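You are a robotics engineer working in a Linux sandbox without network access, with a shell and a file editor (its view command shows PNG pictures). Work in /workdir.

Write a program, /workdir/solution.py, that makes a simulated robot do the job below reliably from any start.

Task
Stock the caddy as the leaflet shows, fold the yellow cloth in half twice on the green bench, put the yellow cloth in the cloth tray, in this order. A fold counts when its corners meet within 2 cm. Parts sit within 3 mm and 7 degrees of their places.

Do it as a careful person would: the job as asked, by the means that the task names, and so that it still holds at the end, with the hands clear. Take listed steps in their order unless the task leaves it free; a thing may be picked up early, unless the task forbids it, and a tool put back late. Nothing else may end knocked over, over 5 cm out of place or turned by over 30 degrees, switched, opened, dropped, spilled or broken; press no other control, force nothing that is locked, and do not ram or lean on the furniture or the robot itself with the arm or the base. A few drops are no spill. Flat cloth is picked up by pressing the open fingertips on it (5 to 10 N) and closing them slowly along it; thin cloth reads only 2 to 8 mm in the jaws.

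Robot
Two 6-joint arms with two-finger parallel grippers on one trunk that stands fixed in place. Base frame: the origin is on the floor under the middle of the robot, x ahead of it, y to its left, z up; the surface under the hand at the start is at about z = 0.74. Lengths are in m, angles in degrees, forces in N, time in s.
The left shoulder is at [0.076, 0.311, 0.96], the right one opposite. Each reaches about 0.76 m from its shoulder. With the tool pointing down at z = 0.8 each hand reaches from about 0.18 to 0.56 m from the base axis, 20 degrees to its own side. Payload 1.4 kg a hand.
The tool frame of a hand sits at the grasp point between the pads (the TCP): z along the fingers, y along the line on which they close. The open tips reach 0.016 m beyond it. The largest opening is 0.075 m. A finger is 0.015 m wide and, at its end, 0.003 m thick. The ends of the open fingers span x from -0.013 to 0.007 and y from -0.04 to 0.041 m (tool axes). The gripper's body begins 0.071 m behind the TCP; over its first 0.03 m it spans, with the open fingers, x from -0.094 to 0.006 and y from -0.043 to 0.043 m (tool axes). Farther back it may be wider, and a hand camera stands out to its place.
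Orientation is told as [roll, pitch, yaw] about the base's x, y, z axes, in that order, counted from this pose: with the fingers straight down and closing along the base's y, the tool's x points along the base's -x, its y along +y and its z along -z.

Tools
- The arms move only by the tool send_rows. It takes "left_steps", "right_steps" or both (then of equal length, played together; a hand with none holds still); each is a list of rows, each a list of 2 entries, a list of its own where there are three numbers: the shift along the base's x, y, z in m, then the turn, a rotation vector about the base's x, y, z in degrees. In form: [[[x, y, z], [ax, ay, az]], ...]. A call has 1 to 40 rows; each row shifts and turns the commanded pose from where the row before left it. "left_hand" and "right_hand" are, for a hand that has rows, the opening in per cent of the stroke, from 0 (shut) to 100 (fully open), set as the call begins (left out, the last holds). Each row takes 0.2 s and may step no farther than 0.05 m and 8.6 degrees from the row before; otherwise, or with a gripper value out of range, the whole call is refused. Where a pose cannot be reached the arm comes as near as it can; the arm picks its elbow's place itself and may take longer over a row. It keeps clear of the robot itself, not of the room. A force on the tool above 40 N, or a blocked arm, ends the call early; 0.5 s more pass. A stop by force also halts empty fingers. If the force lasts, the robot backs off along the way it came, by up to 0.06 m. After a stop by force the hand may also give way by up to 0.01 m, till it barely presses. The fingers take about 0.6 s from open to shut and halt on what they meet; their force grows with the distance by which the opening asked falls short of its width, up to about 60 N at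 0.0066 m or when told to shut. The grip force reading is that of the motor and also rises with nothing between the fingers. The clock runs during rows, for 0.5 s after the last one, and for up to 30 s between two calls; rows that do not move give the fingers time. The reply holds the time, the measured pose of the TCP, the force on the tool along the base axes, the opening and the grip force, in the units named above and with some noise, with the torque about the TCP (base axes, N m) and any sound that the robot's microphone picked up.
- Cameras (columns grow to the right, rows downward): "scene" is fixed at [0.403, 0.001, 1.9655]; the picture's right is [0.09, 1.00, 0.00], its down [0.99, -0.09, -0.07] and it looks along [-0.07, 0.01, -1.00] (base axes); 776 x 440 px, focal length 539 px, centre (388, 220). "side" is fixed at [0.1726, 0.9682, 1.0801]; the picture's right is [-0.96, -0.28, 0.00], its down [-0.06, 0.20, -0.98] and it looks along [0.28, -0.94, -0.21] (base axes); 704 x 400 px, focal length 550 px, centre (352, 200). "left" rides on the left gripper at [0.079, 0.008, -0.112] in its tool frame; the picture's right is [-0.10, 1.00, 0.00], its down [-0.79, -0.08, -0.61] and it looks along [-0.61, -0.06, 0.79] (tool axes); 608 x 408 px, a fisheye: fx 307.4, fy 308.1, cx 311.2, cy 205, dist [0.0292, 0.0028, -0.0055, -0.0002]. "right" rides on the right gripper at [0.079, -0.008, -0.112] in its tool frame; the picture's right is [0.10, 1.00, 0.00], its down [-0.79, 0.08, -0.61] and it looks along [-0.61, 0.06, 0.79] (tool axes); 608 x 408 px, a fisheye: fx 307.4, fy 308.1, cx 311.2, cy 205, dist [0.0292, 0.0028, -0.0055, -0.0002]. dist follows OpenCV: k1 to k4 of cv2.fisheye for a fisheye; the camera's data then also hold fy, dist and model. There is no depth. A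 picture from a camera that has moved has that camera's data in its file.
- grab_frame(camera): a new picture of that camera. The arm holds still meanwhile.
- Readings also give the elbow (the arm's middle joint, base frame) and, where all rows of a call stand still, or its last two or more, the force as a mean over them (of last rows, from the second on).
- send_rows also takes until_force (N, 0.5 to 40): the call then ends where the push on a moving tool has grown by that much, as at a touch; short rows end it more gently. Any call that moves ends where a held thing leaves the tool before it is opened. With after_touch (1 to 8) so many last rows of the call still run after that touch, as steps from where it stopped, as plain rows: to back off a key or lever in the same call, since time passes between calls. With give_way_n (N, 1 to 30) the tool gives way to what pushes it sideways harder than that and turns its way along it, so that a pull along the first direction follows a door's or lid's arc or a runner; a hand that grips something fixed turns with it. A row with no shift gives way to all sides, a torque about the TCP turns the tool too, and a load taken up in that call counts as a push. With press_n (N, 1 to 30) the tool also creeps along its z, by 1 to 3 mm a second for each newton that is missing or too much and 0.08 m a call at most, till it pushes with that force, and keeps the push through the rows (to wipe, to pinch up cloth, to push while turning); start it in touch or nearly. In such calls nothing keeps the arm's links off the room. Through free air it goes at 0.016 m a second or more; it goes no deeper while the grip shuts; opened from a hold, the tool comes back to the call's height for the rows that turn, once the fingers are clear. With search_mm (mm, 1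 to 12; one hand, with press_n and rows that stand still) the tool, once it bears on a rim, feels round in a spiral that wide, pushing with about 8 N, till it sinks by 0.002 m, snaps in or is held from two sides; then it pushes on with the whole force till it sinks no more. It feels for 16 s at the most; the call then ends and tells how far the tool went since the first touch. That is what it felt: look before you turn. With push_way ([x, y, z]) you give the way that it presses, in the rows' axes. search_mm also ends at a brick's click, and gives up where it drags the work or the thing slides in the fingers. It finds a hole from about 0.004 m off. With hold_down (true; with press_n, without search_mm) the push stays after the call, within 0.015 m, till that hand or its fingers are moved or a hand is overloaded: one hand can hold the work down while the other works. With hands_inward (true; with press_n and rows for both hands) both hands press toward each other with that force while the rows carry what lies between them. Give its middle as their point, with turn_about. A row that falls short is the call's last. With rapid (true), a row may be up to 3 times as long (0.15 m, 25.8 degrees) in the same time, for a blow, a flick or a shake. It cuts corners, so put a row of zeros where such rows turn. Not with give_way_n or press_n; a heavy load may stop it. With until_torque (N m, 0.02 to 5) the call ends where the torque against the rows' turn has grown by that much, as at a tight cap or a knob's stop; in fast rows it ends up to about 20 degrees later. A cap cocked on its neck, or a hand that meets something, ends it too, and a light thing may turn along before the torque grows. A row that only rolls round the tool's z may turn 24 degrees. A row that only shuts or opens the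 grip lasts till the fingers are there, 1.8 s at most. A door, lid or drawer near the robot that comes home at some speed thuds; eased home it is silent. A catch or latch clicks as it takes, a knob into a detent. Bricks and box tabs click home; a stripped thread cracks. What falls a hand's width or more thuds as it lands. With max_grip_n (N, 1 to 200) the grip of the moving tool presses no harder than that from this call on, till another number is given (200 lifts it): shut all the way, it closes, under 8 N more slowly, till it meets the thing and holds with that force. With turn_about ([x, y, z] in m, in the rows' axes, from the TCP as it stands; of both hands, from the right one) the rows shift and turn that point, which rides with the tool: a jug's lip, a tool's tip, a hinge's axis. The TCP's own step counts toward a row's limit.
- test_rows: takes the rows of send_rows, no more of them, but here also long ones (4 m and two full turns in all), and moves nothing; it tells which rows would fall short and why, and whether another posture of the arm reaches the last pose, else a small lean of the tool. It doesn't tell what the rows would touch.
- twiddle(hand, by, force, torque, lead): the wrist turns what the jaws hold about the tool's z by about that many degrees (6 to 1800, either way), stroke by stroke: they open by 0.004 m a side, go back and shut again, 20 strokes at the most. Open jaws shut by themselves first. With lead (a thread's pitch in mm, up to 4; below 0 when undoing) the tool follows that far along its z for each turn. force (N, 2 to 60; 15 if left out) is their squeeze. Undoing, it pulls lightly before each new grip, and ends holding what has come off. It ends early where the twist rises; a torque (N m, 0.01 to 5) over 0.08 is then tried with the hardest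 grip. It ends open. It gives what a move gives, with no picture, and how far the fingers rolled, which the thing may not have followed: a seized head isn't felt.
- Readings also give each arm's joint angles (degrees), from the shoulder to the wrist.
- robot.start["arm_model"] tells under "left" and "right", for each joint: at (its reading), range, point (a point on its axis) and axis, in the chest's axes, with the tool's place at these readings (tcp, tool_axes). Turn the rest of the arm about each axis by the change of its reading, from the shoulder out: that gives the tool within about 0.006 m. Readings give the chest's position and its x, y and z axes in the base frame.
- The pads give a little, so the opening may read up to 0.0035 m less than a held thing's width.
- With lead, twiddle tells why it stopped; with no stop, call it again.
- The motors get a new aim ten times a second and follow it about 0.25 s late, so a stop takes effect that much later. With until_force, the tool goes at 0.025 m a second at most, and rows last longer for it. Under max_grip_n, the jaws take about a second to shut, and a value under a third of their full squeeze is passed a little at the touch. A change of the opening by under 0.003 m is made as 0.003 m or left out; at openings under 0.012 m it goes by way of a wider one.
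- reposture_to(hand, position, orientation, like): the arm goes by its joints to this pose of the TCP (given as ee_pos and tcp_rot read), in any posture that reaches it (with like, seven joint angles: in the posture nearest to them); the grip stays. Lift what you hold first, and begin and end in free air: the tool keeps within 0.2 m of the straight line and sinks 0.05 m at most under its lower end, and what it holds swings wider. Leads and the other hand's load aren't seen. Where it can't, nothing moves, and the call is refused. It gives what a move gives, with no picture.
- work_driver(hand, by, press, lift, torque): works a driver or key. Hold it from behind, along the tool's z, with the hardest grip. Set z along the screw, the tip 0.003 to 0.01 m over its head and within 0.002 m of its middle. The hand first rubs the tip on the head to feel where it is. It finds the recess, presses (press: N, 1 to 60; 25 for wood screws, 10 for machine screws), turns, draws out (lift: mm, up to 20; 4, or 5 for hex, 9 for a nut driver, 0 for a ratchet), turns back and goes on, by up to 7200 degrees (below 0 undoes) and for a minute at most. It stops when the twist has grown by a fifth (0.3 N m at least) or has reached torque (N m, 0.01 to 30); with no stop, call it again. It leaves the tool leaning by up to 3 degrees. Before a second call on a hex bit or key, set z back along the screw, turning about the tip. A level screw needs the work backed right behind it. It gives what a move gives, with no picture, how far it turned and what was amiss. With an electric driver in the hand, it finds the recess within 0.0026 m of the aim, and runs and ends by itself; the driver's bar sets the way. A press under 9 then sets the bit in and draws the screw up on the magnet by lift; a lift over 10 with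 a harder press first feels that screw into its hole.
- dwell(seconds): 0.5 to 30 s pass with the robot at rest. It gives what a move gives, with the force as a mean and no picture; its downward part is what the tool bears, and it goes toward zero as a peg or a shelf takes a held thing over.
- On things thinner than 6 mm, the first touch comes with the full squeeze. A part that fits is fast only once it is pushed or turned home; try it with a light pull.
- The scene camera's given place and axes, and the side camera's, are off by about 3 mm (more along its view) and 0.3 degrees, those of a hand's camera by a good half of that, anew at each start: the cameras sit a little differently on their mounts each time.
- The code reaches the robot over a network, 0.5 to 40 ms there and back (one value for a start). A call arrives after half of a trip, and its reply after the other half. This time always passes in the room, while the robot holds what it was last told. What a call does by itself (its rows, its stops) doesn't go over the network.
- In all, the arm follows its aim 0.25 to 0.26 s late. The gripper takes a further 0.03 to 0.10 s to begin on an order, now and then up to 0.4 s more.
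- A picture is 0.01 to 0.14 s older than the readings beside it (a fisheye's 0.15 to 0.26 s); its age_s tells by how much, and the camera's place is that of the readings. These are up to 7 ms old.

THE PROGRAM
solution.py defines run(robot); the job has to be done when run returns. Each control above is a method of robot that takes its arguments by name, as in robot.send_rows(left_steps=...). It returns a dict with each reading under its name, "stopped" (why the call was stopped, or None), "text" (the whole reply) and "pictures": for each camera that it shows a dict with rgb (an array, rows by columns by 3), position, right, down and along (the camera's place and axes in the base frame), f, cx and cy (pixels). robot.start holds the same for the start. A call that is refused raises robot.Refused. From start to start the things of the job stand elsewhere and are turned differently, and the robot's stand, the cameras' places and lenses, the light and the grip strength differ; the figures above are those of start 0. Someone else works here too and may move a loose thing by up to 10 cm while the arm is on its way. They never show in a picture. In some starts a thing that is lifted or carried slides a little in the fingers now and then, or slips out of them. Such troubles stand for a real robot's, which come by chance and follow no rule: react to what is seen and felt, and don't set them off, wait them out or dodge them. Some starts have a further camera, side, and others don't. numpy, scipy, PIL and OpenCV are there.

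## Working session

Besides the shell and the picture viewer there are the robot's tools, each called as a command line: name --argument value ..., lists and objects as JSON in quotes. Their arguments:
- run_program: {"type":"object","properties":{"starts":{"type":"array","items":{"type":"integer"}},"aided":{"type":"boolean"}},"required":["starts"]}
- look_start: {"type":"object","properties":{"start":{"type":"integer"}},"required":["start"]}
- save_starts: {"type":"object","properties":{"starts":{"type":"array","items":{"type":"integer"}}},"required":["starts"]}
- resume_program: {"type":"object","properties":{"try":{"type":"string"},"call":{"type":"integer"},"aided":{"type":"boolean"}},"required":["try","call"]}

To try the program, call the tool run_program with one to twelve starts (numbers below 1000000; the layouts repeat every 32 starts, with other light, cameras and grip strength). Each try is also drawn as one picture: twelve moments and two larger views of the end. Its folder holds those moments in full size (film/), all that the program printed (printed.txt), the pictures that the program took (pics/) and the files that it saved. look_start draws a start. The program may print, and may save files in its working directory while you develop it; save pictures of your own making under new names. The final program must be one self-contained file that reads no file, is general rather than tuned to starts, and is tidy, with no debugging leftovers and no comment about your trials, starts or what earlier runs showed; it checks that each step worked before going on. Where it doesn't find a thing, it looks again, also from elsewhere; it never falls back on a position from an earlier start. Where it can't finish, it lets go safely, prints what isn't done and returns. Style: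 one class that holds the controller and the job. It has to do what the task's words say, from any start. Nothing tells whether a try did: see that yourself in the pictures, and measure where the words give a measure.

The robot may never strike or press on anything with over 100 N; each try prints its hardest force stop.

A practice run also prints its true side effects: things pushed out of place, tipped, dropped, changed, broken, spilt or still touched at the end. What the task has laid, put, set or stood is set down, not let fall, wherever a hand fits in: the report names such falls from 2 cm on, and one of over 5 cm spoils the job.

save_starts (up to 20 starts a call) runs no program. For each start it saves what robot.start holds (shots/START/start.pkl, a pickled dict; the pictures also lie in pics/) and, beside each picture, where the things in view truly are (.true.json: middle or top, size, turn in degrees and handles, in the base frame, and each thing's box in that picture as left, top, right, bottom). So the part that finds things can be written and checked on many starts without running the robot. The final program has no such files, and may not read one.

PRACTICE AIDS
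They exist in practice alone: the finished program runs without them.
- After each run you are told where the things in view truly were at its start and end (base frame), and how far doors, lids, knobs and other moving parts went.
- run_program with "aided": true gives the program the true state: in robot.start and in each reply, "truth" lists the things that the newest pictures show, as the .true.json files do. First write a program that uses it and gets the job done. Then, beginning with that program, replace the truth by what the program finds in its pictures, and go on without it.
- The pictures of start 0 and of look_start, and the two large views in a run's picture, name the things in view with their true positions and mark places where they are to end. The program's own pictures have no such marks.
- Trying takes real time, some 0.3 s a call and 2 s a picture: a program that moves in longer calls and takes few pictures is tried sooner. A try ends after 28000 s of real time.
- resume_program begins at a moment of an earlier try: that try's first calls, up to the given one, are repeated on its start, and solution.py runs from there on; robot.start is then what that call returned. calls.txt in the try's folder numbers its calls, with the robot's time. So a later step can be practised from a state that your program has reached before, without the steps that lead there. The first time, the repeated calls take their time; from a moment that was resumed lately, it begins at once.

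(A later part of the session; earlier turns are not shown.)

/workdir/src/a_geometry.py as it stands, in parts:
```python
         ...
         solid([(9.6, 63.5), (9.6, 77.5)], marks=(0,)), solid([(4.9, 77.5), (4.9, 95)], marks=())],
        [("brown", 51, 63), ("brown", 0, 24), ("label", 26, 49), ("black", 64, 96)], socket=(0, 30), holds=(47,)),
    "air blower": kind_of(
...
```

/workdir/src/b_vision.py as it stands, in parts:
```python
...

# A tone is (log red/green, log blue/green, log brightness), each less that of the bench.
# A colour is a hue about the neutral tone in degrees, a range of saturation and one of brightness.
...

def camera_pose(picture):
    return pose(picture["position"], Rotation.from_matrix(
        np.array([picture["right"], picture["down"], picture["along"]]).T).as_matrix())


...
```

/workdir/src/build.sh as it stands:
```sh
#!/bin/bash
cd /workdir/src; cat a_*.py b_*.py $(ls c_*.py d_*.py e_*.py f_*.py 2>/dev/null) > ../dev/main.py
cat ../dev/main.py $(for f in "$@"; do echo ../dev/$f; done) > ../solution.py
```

View /workdir/v/a.png

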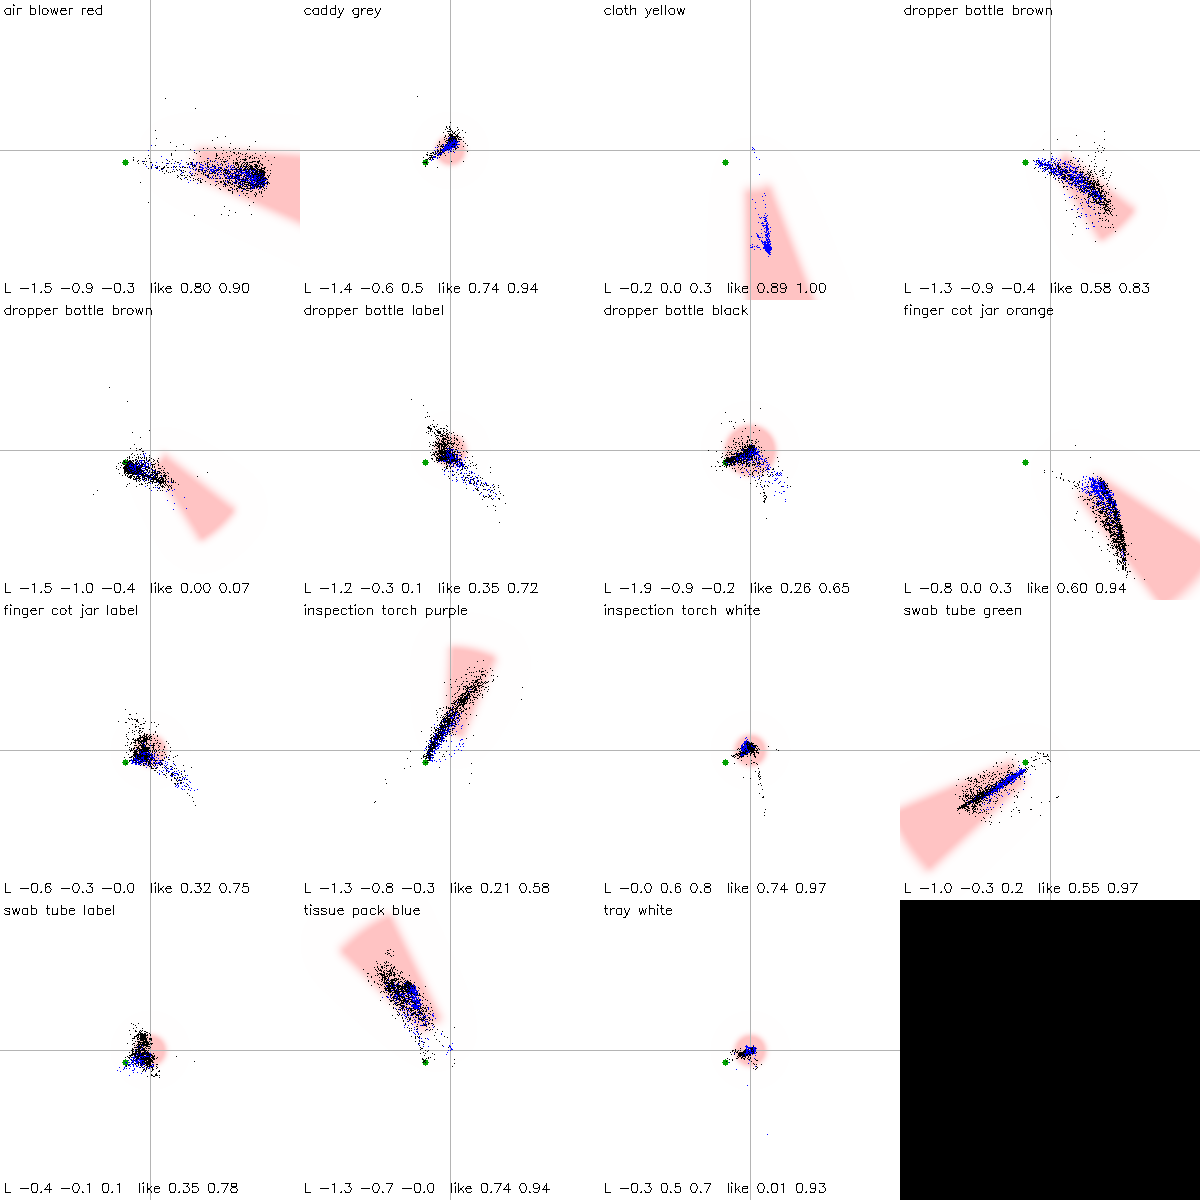

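```bash
cd /workdir/src; python - <<'E'
p='b_vision.py';s=open(p).read()
a=s.index("# A tone is");b=s.index("def camera_pose")
s=s[:a]+'''# A tone is (log red/green, log blue/green, log brightness), each less that of the bench. A colour is
# a streak in the first two, from its pale end to its deep one, with a width and a range of brightness.
COLOURS = {
    "bench": ((0, 0), (0, 0), 0.07, -0.8, 0.35), "grey": ((0.2, 0.11), (0.25, 0.21), 0.07, -1.5, 1.3),
    "white": ((0.2, 0.11), (0.22, 0.11), 0.1, 0.2, 1.5), "label": ((0.19, 0.07), (0.13, 0.31), 0.09, -0.8, 0.4),
    "black": ((0.07, 0.04), (0.25, 0.11), 0.17, -3, -0.65), "murky": ((0.02, -0.04), (0.42, -0.19), 0.12, -1.9, -0.6),
    "brown": ((0.35, -0.04), (0.74, -0.34), 0.13, -2, -0.45), "yellow": ((0.32, -0.42), (0.34, -0.9), 0.17, -1, 0.7),
    "orange": ((0.7, -0.28), (0.9, -1.0), 0.14, -0.9, 0.6), "red": ((0.72, -0.02), (1.27, -0.16), 0.15, -1.8, 0.1),
    "purple": ((0.16, 0.3), (0.54, 0.81), 0.11, -1.6, -0.3), "blue": ((-0.06, 0.45), (-0.38, 0.91), 0.17, -1.5, 0.4),
    "green": ((-0.22, -0.14), (-0.58, -0.39), 0.11, -1.2, 0.3),
}


def likeness(tones, colour):
    """How well tones match a colour, from 0 to 1."""
    pale, deep, width, darkest, brightest = COLOURS[colour]
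    red, blue, light = tones[..., 0] - pale[0], tones[..., 1] - pale[1], tones[..., 2]
    dr, db = deep[0] - pale[0], deep[1] - pale[1]
    depth = np.clip((red * dr + blue * db) / (dr ** 2 + db ** 2 + 1e-9), 0, 1)
    aside = np.maximum(np.hypot(red - depth * dr, blue - depth * db) - width, 0)
    return np.exp(-((aside / 0.04) ** 2 + ((light - np.clip(light, darkest, brightest)) / 0.15) ** 2) / 2)


'''+s[b:]
open(p,'w').write(s)
p='a_geometry.py';s=open(p).read()
s=s.replace('("brown", 0, 24)','("murky", 0, 24)');open(p,'w').write(s)
E
./build.sh dbg.py x1.py; cd ../dev; python t_det.py scene "range(32)"
```

```text
 0 4.0  | cad   5    0 0.83 1.00 | tra   4    0 0.72 1.00 | tis   4    1 0.91 0.99 | dro   5    0 0.73 0.67 | air   4    0 0.84 1.00 | fin   4    0 0.86 0.99 | swa   6    0 0.74 0.59 | ins   4    0 0.89 1.00
 1 4.3  | cad   2    0 0.86 1.00 | tra   1    0 0.72 0.94 | tis   1    0 0.97 1.00 | dro   3    0 0.83 0.71 | air   1    0 0.92 0.96 | fin   3    0 0.82 0.90 | swa   1    0 0.88 0.76 | ins 384!   0 0.71 0.76
 2 4.9  | cad   0    0 0.85 1.00 | tra   2    0 0.77 0.96 | tis   2    0 0.95 1.00 | dro   1    0 0.88 0.72 | air   0    0 0.94 0.98 | fin 583!   0 0.56 0.39 | swa   2    0 0.83 0.54 | ins 377!   0 0.58 1.00
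 3 4.1  | cad   7    0 0.76 0.99 | tra ------------------ | tis                    | dro   7    0 0.73 0.80 | air                    | fin   6    0 0.79 0.90 | swa   7    0 0.85 0.90 | ins   6    0 0.77 0.82
 4 4.7  | cad  10    0 0.85 0.99 | tra   6    0 0.72 0.93 | tis   9   -1 0.87 0.98 | dro   9    0 0.81 0.45 | air  11    0 0.94 0.93 | fin  10    0 0.86 0.83 | swa                    | ins 288!   0 0.54 0.95
 5 3.5  | cad   7    0 0.80 1.00 | tra   7    0 0.68 0.97 | tis  11! -18 0.55 0.94 | dro   5    0 0.68 0.78 | air   6    0 0.86 1.00 | fin   6    0 0.79 0.91 | swa ------------------ | ins   6    0 0.85 0.77
 6 3.4  | cad   7    0 0.79 1.00 | tra                    | tis   6   -3 0.84 1.00 | dro   8    0 0.77 0.69 | air   7    0 0.86 0.99 | fin   7    0 0.80 0.99 | swa   6    0 0.83 0.85 | ins   7    0 0.84 0.76
 7 4.8  | cad   3    0 0.77 0.98 | tra ------------------ | tis   3    4 0.85 0.98 | dro   3    0 0.84 0.86 | air   3    0 0.89 0.92 | fin   3    0 0.88 0.90 | swa   4    0 0.88 0.95 | ins   3    0 0.83 0.87
 8 3.6  | cad   4    0 0.83 1.00 | tra   7    0 0.74 0.97 | tis   4    0 0.88 0.97 | dro   5    0 0.86 0.83 | air   6    0 0.97 0.95 | fin   5    0 0.85 0.83 | swa                    | ins   5    0 0.86 0.77
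 9 4.4  | cad   7    0 0.81 1.00 | tra   4    1 0.66 0.97 | tis                    | dro 158!   0 0.53 0.38 | air   7    0 0.92 1.00 | fin   7    0 0.82 0.80 | swa   6    0 0.80 0.81 | ins   8    0 0.93 1.00
10 3.5  | cad   4    0 0.85 1.00 | tra   6    0 0.77 0.99 | tis   2   -2 0.91 0.97 | dro   2    0 0.91 0.81 | air   3    0 0.92 0.93 | fin   3    0 0.80 0.77 | swa   5    0 0.78 0.35 | ins 316!   0 0.65 0.72
11 3.8  | cad   7    0 0.84 0.99 | tra   5    0 0.82 0.98 | tis   2!  12 0.78 0.52 | dro                    | air   8    0 0.85 0.69 | fin  21!   0 0.46 0.59 | swa  97!   0 0.72 0.38 | ins 542!   0 0.66 1.00
12 4.4  | cad   4    0 0.80 1.00 | tra   2    0 0.68 0.99 | tis   5    1 0.87 0.99 | dro   5    0 0.75 0.83 | air   6    0 0.86 0.91 | fin   5    0 0.78 0.88 | swa   5    0 0.73 0.90 | ins   5    0 0.77 0.82
13 3.8  | cad                    | tra   5    0 0.68 0.98 | tis   6    1 0.95 0.98 | dro   5    0 0.79 0.66 | air   5    0 0.98 0.93 | fin   6    0 0.85 0.99 | swa   6    0 0.83 0.48 | ins   5    0 0.87 0.78
14 4.5  | cad   1    0 0.84 1.00 | tra   1    0 0.70 0.99 | tis   2    0 0.85 0.99 | dro   1    0 0.74 0.69 | air   1    0 0.91 0.99 | fin   1    0 0.82 0.90 | swa   1    0 0.90 0.88 | ins   1    0 0.93 1.00
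15 4.1  | cad   2    0 0.75 0.99 | tra   5    0 0.70 1.00 | tis   3   -1 0.82 0.97 | dro   2    0 0.76 0.76 | air   3    0 0.84 0.96 | fin   4    0 0.87 0.87 | swa   3    0 0.89 0.94 | ins   3    0 0.81 0.72
16 4.1  | cad  10    0 0.77 0.98 | tra  10    0 0.76 0.99 | tis                    | dro  10    0 0.78 0.76 | air                    | fin 392!   0 0.65 0.45 | swa 329!   0 0.45 0.54 | ins  10    0 0.84 0.80
17 4.1  | cad  10    0 0.83 1.00 | tra  14    0 0.63 0.94 | tis   9! -28 0.68 0.86 | dro  10    0 0.70 0.63 | air  11    0 0.93 0.92 | fin  10    0 0.87 0.79 | swa  10    0 0.76 0.46 | ins  11    0 0.79 0.85
18 4.6  | cad   1    0 0.72 0.99 | tra ------------------ | tis   1!  17 0.85 0.96 | dro                    | air   1    0 0.86 0.93 | fin   1    0 0.86 0.87 | swa   0    0 0.83 0.89 | ins   1    0 0.76 0.78
19 3.7  | cad   1    0 0.73 0.98 | tra   3    0 0.65 0.99 | tis   2    0 0.82 0.98 | dro   3    0 0.71 0.69 | air   2    0 0.83 0.98 | fin   1    0 0.78 0.88 | swa   2    0 0.74 0.86 | ins   4    0 0.78 0.73
20 4.5  | cad   8    0 0.78 0.97 | tra   8    0 0.77 0.99 | tis   6    2 0.92 0.96 | dro   6    0 0.88 0.78 | air   7    0 0.93 0.90 | fin   6    0 0.84 0.89 | swa   6    0 0.89 0.94 | ins   7    0 0.84 0.82
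21 4.5  | cad   7    0 0.76 0.98 | tra   6    0 0.73 0.99 | tis   6    1 0.92 0.99 | dro   6    0 0.74 0.63 | air   6    0 0.88 0.93 | fin   6    0 0.86 0.83 | swa   6    0 0.90 0.97 | ins   6    0 0.87 0.85
22 4.5  | cad   4    0 0.80 1.00 | tra   6    0 0.66 0.94 | tis   5    1 0.89 0.98 | dro   3    0 0.72 0.80 | air   4    0 0.84 1.00 | fin   5    0 0.90 0.87 | swa                    | ins 439!   0 0.65 0.86
23 3.6  | cad   7    0 0.82 0.98 | tra ------------------ | tis   6    0 0.84 0.95 | dro   6    0 0.77 0.68 | air   5    0 0.92 0.89 | fin   5    0 0.88 0.78 | swa   6    0 0.86 0.79 | ins   5    0 0.86 0.82
24 3.7  | cad   8    0 0.83 1.00 | tra  13    1 0.61 0.73 | tis   9    0 0.90 0.98 | dro   8    0 0.73 0.82 | air   7    0 0.82 0.99 | fin   6    0 0.77 0.94 | swa   7    0 0.79 0.64 | ins   7    0 0.80 0.80
25 4.3  | cad   4    0 0.78 1.00 | tra                    | tis   3   -6 0.83 0.99 | dro   4    0 0.72 0.67 | air   4    0 0.90 0.96 | fin   3    0 0.83 0.88 | swa   4    0 0.81 0.92 | ins   3    0 0.87 0.79
26 4.9  | cad  11    0 0.79 0.99 | tra  10    0 0.72 0.99 | tis  13   -2 0.87 0.98 | dro  12    0 0.75 0.56 | air                    | fin  11    0 0.87 0.84 | swa 293!   0 0.45 0.54 | ins                   
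27 4.9  | cad  35! -79 0.45 0.91 | tra   8    0 0.73 0.98 | tis   7    2 0.90 0.98 | dro   8    0 0.84 0.77 | air   9    0 0.96 0.96 | fin   8    0 0.88 0.87 | swa   8    0 0.79 0.80 | ins                   
28 4.3  | cad  10    0 0.79 0.85 | tra  20!   1 0.61 0.69 | tis  10    0 0.92 0.99 | dro  15    0 0.88 0.79 | air  11    0 0.94 0.93 | fin  12    0 0.81 0.93 | swa  11    0 0.84 0.97 | ins   9    0 0.86 0.91
29 4.8  | cad   7    0 0.79 0.95 | tra   7    0 0.70 0.99 | tis   7    0 0.94 0.99 | dro   6    0 0.86 0.73 | air ------------------ | fin   6    0 0.84 0.87 | swa   6    0 0.93 0.86 | ins   4    0 0.87 0.87
30 4.1  | cad   5    0 0.83 0.99 | tra   6    0 0.77 1.00 | tis   4   -2 0.93 0.99 | dro   5    0 0.79 0.73 | air   3    0 0.92 0.99 | fin   4    0 0.89 0.99 | swa   4    0 0.85 0.88 | ins   5    0 0.74 0.68
31 3.6  | cad   5    0 0.82 0.99 | tra   5    0 0.74 0.98 | tis   5    3 0.90 0.99 | dro   4    0 0.83 0.76 | air   5    0 0.90 0.92 | fin   3    0 0.88 0.80 | swa   6    0 0.78 0.70 | ins   4    0 0.82 0.52
```

run_program --starts '[0]' --aided true

```text
start 0: the program ran to its end; ended at 515 s after 283 calls; force stops 0; side effects: none; picture: runs/011_start0/film.png
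truly, at the start (base frame, m): caddy middle [0.508, 0.238, 0.757], turned 108.0 degrees; blue tissue pack middle [0.32, 0.267, 0.775], turned -176.0 degrees; red air blower middle [0.333, 0.189, 0.797], turned 102.0 degrees; dropper bottle middle [0.339, 0.366, 0.787], turned -124.0 degrees; purple inspection torch middle [0.305, 0.123, 0.775], turned 41.0 degrees; swab tube middle [0.27, 0.195, 0.779], turned -106.0 degrees; finger cot jar middle [0.382, 0.081, 0.77], turned 83.0 degrees; yellow cloth middle [0.419, -0.131, 0.742], its own corners [[0.257, 0.002, 0.741], [0.287, -0.293, 0.741], [0.579, -0.248, 0.741], [0.553, 0.018, 0.741]], 95% lying open; green bench top [0.58, -0.1, 0.74], turned 90.0 degrees; cloth tray top [0.423, -0.43, 0.744], turned 53.0 degrees
truly, at the end (base frame, m): caddy middle [0.508, 0.238, 0.757], turned 108.0 degrees; blue tissue pack middle [0.46, 0.286, 0.786], turned 108.0 degrees; red air blower middle [0.5, 0.168, 0.808], turned 120.0 degrees; dropper bottle middle [0.481, 0.229, 0.798], turned -126.0 degrees; purple inspection torch middle [0.305, 0.123, 0.775], turned 41.0 degrees; swab tube middle [0.27, 0.195, 0.779], turned -106.0 degrees; finger cot jar middle [0.382, 0.081, 0.77], turned 83.0 degrees; yellow cloth middle [0.419, -0.131, 0.742], its own corners [[0.257, 0.002, 0.741], [0.287, -0.293, 0.741], [0.579, -0.248, 0.741], [0.553, 0.018, 0.741]], 95% lying open; green bench top [0.58, -0.1, 0.74], turned 90.0 degrees; cloth tray top [0.423, -0.43, 0.744], turned 53.0 degrees; cloth tray middle [0.423, -0.43, 0.751], turned -127.0 degrees; caddy leaflet middle [0.743, 0.067, 0.873], turned -96.0 degrees
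.76/0.23/0.9
[268 484] find inspection torch True False False  []
[269 490]   move left [106.4 563.  997. ] err [-0.5 -2.9 -3. ] right [ 105.8 -566.6 1000. ] err [-1.  -0.7  0. ]
[270 490] look scene 1.0s cad 0.81/0.93/0.9; tra 0.73/1.00/0.6; tis 0.88/0.98/0.6; dro 0.81/0.71/0.6; air 0.87/1.00/0.8; fin 0.92/0.93/1.4; swa 0.72/0.56/0.8
[270 490] find inspection torch False False True [301.5 123.1 740. ] ['ins 0.92/1.00/0.5']
[270 490] ===== inspection torch 0.38173145991482366 19.999999999999993
[272 497]   move left [299.7 122.2 869.3] err [-1.8 -0.8 -3.7]
[273 497] look left 1.6s cad 0.77/0.80/0.7; tra 0.72/0.63/0.4; tis 0.89/0.74/1.7; dro 0.86/0.56/0.4; air 0.84/0.99/0.4; fin 0.82/0.96/0.5; ins! 0.78/0.27/1.0
[273 497] find inspection torch True False True [437.5 219.5 740. ] ['ins 0.45/0.31/0.3']
[273 497] ===== inspection torch 1.752104108666512 19.999999999999993
[275 501]   move left [436.1 218.9 869.7] err [-1.3 -0.5 -3.4]
[276 501] look left 1.5s cad 0.65/0.81/1.0; tis 0.86/0.98/1.9; dro 0.80/0.90/1.5; air 0.87/0.98/0.9; fin 0.85/0.93/0.4; ins! 0.42/0.27/2.1
[276 501] find inspection torch True False False  []
[277 506]   move left [105.9 566.9 999.9] err [-1.   1.  -0.1] right [ 106.9 -565.   999.7] err [ 0.   0.9 -0.3]
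[278 506] look scene 1.0s cad 0.81/0.92/0.7; tra 0.74/1.00/0.6; tis 0.88/0.98/0.4; dro 0.79/0.71/0.8; air 0.88/1.00/1.0; fin 0.92/0.92/1.4; swa 0.73/0.56/0.8
[278 506] find inspection torch False False True [301.5 123.1 740. ] ['ins 0.92/1.00/0.5']
[278 506] ===== inspection torch 0.3794258286802813 19.999999999999993
[280 513]   move left [300.6 121.6 869.1] err [-0.9 -1.4 -3.9]
[281 513] look left 1.4s cad 0.77/0.79/0.9; tra 0.71/0.64/0.4; tis 0.88/0.74/1.6; dro 0.88/0.61/0.3; air 0.79/0.99/0.6; fin 0.83/0.95/0.5; ins 0.75/0.31/1.3
[282 514]   move left [299.7 121.7 835.2] err [-1.2 -0.6 -2.7]
[283 514] look left 1.5s cad 0.77/0.74/0.9; tra 0.72/0.55/1.4; tis 0.87/0.70/1.8; dro 0.86/0.50/1.0; fin 0.85/0.92/0.6; swa 0.87/1.00/0.5; ins! 0.75/0.22/1.2
[283 514] find inspection torch True False True [460.2 236.1 740.1] ['ins 0.59/0.33/3.5']
Traceback (most recent call last):
  File "solution.py", line 1160, in run
    try: experiment(j)
         ~~~~~~~~~~^^^
  File "solution.py", line 1175, in experiment
    p=j.plan(n,j.frame(n),j.socket(n));j.say('=====',n,p.strain,np.arccos(-p.grasp[2,2])/DEG)
                                                                           ~~~~~~~^^^^^
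TypeError: 'NoneType' object is not subscriptable
```

```bash
cd /workdir; grep -v "  move" runs/011*/printed.txt | sed -n 18,90p | cut -c1-260
```

```text
tissue pack [-4.3  0.3 -0. ]
dropper bottle [-4.5  0.9  0.5]
air blower [-4.4  0.6  0.5]
finger cot jar [-4.7 -0.1  0. ]
swab tube [-5.3 -0.1 -0. ]
inspection torch [-2.9  1.4 -0. ]
[8 19] ===== air blower 0.3977126981824738 10.000000000000012
[11 23] look left 1.8s cad 0.71/0.91/1.7; tra 0.70/0.66/1.6; tis 0.96/1.00/1.3; dro! 0.91/0.27/0.2; air 0.93/0.95/1.0; fin 0.84/0.34/0.9; swa 0.79/0.72/0.6; ins 0.86/0.94/1.9
[13 25] look left 1.5s cad 0.74/0.89/1.4; tra 0.75/0.59/1.8; tis 0.94/1.00/1.1; dro 0.85/0.40/0.4; air 0.93/0.96/0.6; swa 0.72/0.85/0.5; ins 0.89/0.93/0.6
[15 27] look left 1.4s cad 0.75/0.82/1.0; tra 0.78/0.42/1.4; tis 0.95/1.00/1.1; air 0.92/0.93/0.8; swa 0.71/0.95/0.8; ins 0.86/0.91/0.6
[17 30] look left 1.7s cad 0.75/0.85/1.0; tra 0.79/0.42/1.5; tis 0.94/1.00/1.1; air 0.60/0.86/1.3; swa 0.70/0.94/0.4; ins 0.84/0.88/0.7
[19 32] look left 1.5s cad 0.75/0.89/0.8; tra 0.77/0.55/1.2; tis 0.95/1.00/0.6; dro 0.82/0.55/0.8; air 0.54/0.85/0.5; swa 0.75/0.89/0.4; ins 0.86/0.90/0.6
[19 32] held [-0.2  1.2  0.6  1.7  1.1 -0.4] gap 0.0343 [-7.1 -1.9 -0.6]
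[21 36] look left 1.7s cad 0.73/0.94/1.2; air 0.52/0.93/0.8; fin 0.82/0.94/0.9
[21 36] hover rad/tan/z [-2.1  0.  27.7] rot [-0.3  1.1 -0. ] F [-5.5  0.7 -1.3] true err item-caddy [-1.3 -2.6 -0.1] held [-0.1  1.4  0.4  1.8  0.6 -0.4]
[23 37] look left 1.4s cad 0.70/0.93/0.8; air 0.61/0.93/0.5; fin 0.81/0.95/0.8
[23 37] above rad/tan/z [-0.9  1.7  2.2] rot [0.1 0.3 0.3] F [ 2.6 -0.9  1.3] true err item-caddy [-1.5 -2.5 -0.6] held [-0.   1.4  0.3  1.7  0.5 -0.4]
[25 38] look left 1.4s cad 0.69/0.92/0.5; air 0.66/0.90/0.8; fin 0.81/0.96/0.7
[25 38] down rad/tan/z [-0.4  0.1 -8.8] rot [-0.2 -0.2  0.2] F [1.3 0.8 0.7] true err item-caddy [-1.  -2.7 -0.6] held [-0.1  1.4  0.7  1.7  0.8 -0.4]
[27 40] look left 1.4s cad 0.67/0.89/0.7; air 0.60/0.87/1.1; fin 0.78/0.98/1.0
[27 40] floor rad/tan/z [ -0.2  -0.2 -22.2] rot [-0.2 -0.6  0.1] F [-1.   0.9  4.2] true err item-caddy [-1.3 -2.9  0. ] held [-0.3  1.4  1.1  1.6  1.2 -0.4]
[30 44] look left 1.4s cad 0.72/0.94/0.6; air 0.85/0.97/3.4; fin 0.79/0.94/1.3
[30 44] ===== dropper bottle 0.8522164074381531 19.999999999999993
[33 50] look left 1.8s cad 0.72/0.90/3.1; tis 0.87/1.00/1.4; dro 0.76/0.96/0.8; air 0.84/0.99/0.5; fin 0.85/0.99/1.6; swa! 0.71/0.21/0.6
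[35 51] look left 1.4s cad 0.70/0.85/1.7; tis 0.87/1.00/0.9; dro 0.74/0.92/1.1; fin 0.81/0.62/0.2
[37 53] look left 1.4s cad 0.70/0.81/1.0; tis 0.85/0.99/1.2; dro 0.66/0.80/0.7
[39 56] look left 1.6s cad 0.69/0.84/1.5; tis 0.84/0.99/0.9; dro 0.73/0.85/1.1
[41 57] look left 1.4s cad 0.72/0.85/1.5; tis 0.88/1.00/0.8; dro 0.71/0.74/0.5; fin 0.79/0.32/0.4
[41 57] held [ 3.1 -1.4  1.9  0.2 -0.1 -0.1] gap 0.031 [-2.9  0.7 -0.4]
[43 60] look left 1.4s cad 0.67/0.85/1.8; dro 0.79/0.78/1.4; air 0.89/0.97/1.5
[43 60] hover rad/tan/z [-2.8 -3.6 26.8] rot [-0.   1.4 -0.5] F [-3.2  0.9 -0.6] true err item-caddy [ 1.3 -0.6 -0.9] held [ 2.6 -1.1  2.   0.3 -1.  -0.2]
[45 62] look left 1.7s cad 0.69/0.82/1.0; dro 0.71/0.64/0.8; air 0.88/0.94/1.0
[45 62] above rad/tan/z [-3.2  0.   0.8] rot [-0.   0.6  0.1] F [ 0.5 -0.5  1. ] true err item-caddy [ 0.9 -0.9 -0.9] held [ 2.5 -0.9  2.1  0.2 -1.  -0.2]
[47 63] look left 1.4s cad 0.69/0.81/0.8; dro 0.76/0.64/1.9; air 0.84/0.91/0.5
[47 63] down rad/tan/z [ -0.4   0.2 -10.7] rot [ 0.2 -0.7  0.1] F [ 0.9 -0.1  0.8] true err item-caddy [ 0.6 -0.2  0.6] held [ 2.3 -1.   2.7  0.1  0.1 -0.1]
[49 64] look left 1.4s cad 0.67/0.80/0.8; dro 0.78/0.56/1.0; air 0.86/0.92/0.5
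[49 64] floor rad/tan/z [  1.4   0.1 -22.4] rot [ 0.1 -0.8  0.2] F [-4.4  1.1  3. ] true err item-caddy [ 0.2 -0.5 -0.2] held [ 2.2 -0.9  3.1  0.1  0.5 -0.1]
[52 68] look left 1.7s cad 0.70/0.85/0.7; dro 0.77/0.60/1.5; air 0.87/0.93/1.3
[52 68] ===== tissue pack 1.035394576228533 10.000000000000012
[55 72] look left 1.5s cad 0.68/0.91/1.0; tis 0.94/1.00/1.8; dro 0.82/0.66/1.0; fin 0.85/0.99/1.1; swa 0.77/0.97/0.5; ins 0.91/0.95/0.3
[57 74] look left 1.7s cad 0.71/0.90/1.4; tis 0.95/0.98/1.3; dro 0.84/0.48/1.0; fin 0.85/0.99/1.3; swa 0.77/0.97/0.7; ins 0.87/0.89/0.8
[59 76] look left 1.4s cad 0.68/0.86/0.9; tis 0.95/0.93/1.1; fin 0.86/0.99/1.2; swa 0.77/0.91/1.6; ins 0.84/0.85/0.9
[61 78] look left 1.4s cad 0.68/0.83/1.1; tis 0.87/0.80/1.0; fin 0.86/0.98/1.1; swa 0.76/0.88/1.1; ins 0.82/0.85/0.5
[63 80] look left 1.8s cad 0.73/0.94/1.0; tis 0.81/0.84/1.3; fin 0.86/0.99/1.2; swa 0.77/0.96/0.9; ins 0.86/0.84/0.3
[63 80] held [ 2.3 -0.5  0.   0.3 -0.3  0.2] gap 0.0504 [-2.1 -0.  -0.3]
[65 84] look left 1.6s cad 0.72/0.81/1.7; tis 0.86/0.98/1.0; dro 0.78/0.56/1.1; air 0.90/0.91/1.1; swa 0.79/0.97/1.8; ins 0.88/0.92/1.6
[65 84] hover rad/tan/z [-0.9  2.  29.3] rot [0.3 0.  0.1] F [-5.7 -1.4 -0.8] true err item-caddy [-0.2 -0.7  0.1] held [ 1.8 -1.2 -0.2  0.3 -0.7  0.3]
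[67 85] look left 1.8s cad 0.69/0.78/1.6; tis 0.84/0.98/1.0; dro 0.79/0.40/1.2; air 0.87/0.92/0.8; swa 0.81/0.96/0.9; ins 0.86/0.91/1.1
[67 85] above rad/tan/z [-1.9  0.5  2. ] rot [-0.2  0.2 -0.1] F [1.1 0.1 1.5] true err item-caddy [-0.2 -0.9  0.8] held [ 1.5 -1.1 -0.1  0.3 -0.6  0.2]
[69 87] look left 1.6s cad 0.68/0.79/1.4; tis 0.88/0.98/1.8; dro 0.75/0.53/1.3; air 0.88/0.94/0.3; swa 0.83/0.95/0.9; ins 0.85/0.92/1.3
[69 87] down rad/tan/z [-1.4 -0.7 -9.2] rot [-1.  -0.4  0.1] F [-0.1  0.3  0.6] true err item-caddy [-0.2 -0.6  0.5] held [ 1.3 -1.2  0.3  0.2  0.6  0.1]
[71 88] look left 1.5s cad 0.67/0.81/0.7; tis 0.91/0.98/0.8; dro 0.73/0.50/1.2; swa 0.80/0.95/0.9; ins 0.84/0.93/1.2
[71 88] floor rad/tan/z [ -1.3  -0.5 -22.2] rot [-0.2 -0.  -0.2] F [-1.3  0.7  3. ] true err item-caddy [-0.8 -1.   0.5] held [ 1.1 -1.3  0.5  0.2  0.7 -0. ]
[74 92] look left 1.9s cad 0.70/0.86/1.0; tis 0.88/1.00/2.0; dro 0.75/0.59/0.7; air 0.90/0.97/0.5; swa 0.80/0.99/1.1; ins 0.88/0.92/1.1
[74 92] ===== inspection torch 0.3737487764442613 19.999999999999993
[77 97] look left 1.7s cad 0.75/0.80/1.3; tra 0.68/0.57/1.8; tis 0.87/0.71/2.1; dro 0.86/0.62/0.8; air 0.81/0.99/0.6; fin 0.80/0.96/1.4; ins 0.79/0.41/2.0
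[79 98] look left 1.9s cad 0.77/0.78/1.5; tra 0.69/0.50/1.7; tis 0.82/0.50/1.5; dro 0.82/0.45/1.1; fin 0.81/0.94/1.1; swa 0.96/1.00/0.9; ins! 0.73/0.23/0.9
[79 98] find inspection torch True False False  []
[81 104] look scene 1.3s cad 0.81/0.92/1.4; tra 0.73/1.00/0.9; tis 0.89/0.98/0.4; dro 0.77/0.72/0.7; air 0.88/1.00/1.0; fin 0.91/0.92/1.4; swa 0.75/0.60/0.9
[81 104] find inspection torch False False True [302.4 123.4 740. ] ['ins 0.91/1.00/0.5']
[81 104] ===== inspection torch 0.3719742794678699 19.999999999999993
[84 111] look left 2.1s cad 0.75/0.81/1.2; tra 0.72/0.63/1.6; tis 0.89/0.74/1.9; dro 0.85/0.58/0.6; air 0.84/0.99/0.5; fin 0.84/0.95/0.8; ins 0.80/0.35/1.5
[86 113] look left 1.7s cad 0.77/0.75/1.6; tra 0.72/0.55/1.6; tis 0.88/0.71/2.0; dro 0.84/0.53/0.9; fin 0.88/0.93/0.8; swa 0.88/1.00/1.0; ins! 0.76/0.22/0.7
[86 113] find inspection torch True False False  []
[88 119] look scene 1.4s cad 0.81/0.92/1.2; tra 0.73/1.00/0.8; tis 0.89/0.97/0.3; dro 0.79/0.72/0.9; air 0.87/1.00/0.8; fin 0.92/0.92/1.4; swa 0.75/0.57/0.7
[88 119] find inspection torch False False True [302.3 123.3 740. ] ['ins 0.90/1.00/0.5']
[88 119] ===== inspection torch 0.37248499351562714 19.999999999999993
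[91 126] look left 1.8s cad 0.76/0.80/1.5; tra 0.73/0.64/1.5; tis 0.87/0.74/1.8; dro 0.87/0.61/0.2; air 0.85/1.00/0.8; fin 0.80/0.96/0.8; ins! 0.80/0.29/1.3
[91 126] find inspection torch True False False  []
[93 132] look scene 1.1s cad 0.81/0.92/0.9; tra 0.73/1.00/0.7; tis 0.88/0.97/0.4; dro 0.79/0.72/0.8; air 0.88/1.00/0.8; fin 0.92/0.91/1.4; swa 0.74/0.58/0.7
[93 132] find inspection torch False False True [302.3 123.3 740. ] ['ins 0.91/1.00/0.6']
[93 132] ===== inspection torch 0.37392769307156526 19.999999999999993
[96 139] look left 1.6s cad 0.76/0.80/1.6; tra 0.69/0.63/1.2; tis 0.86/0.74/1.9; dro 0.85/0.50/0.2; air 0.72/0.99/0.6; fin 0.80/0.96/1.0; ins 0.77/0.32/1.3
```

```bash
cd /workdir/dev; python ov.py 11 "[273,283]" "k=3,dots=False,crop=(200,20,410,260),cols=2"
```

```text
(no output)
```

View /workdir/v/a.png

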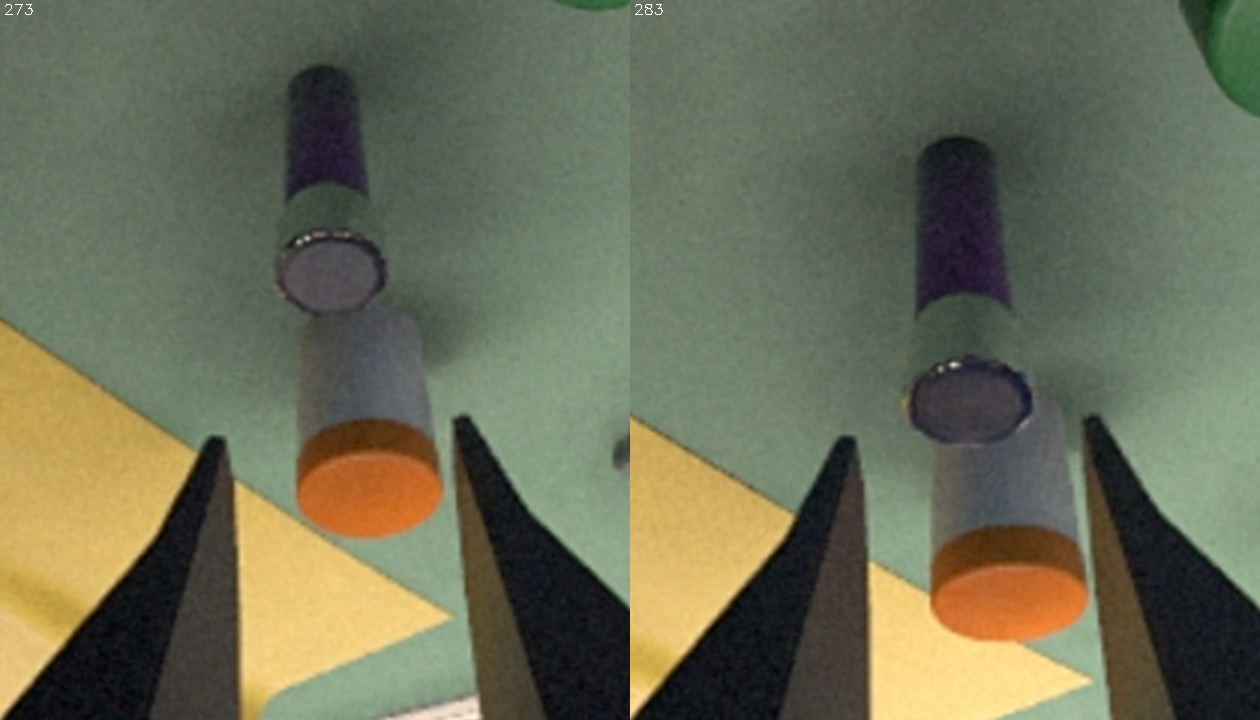

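```bash
cd /workdir/dev; python ov.py 11 "[15,17,23,45,67,74]" "k=2,dots=True,crop=(200,40,416,330),cols=3"
```

```text
(no output)
```

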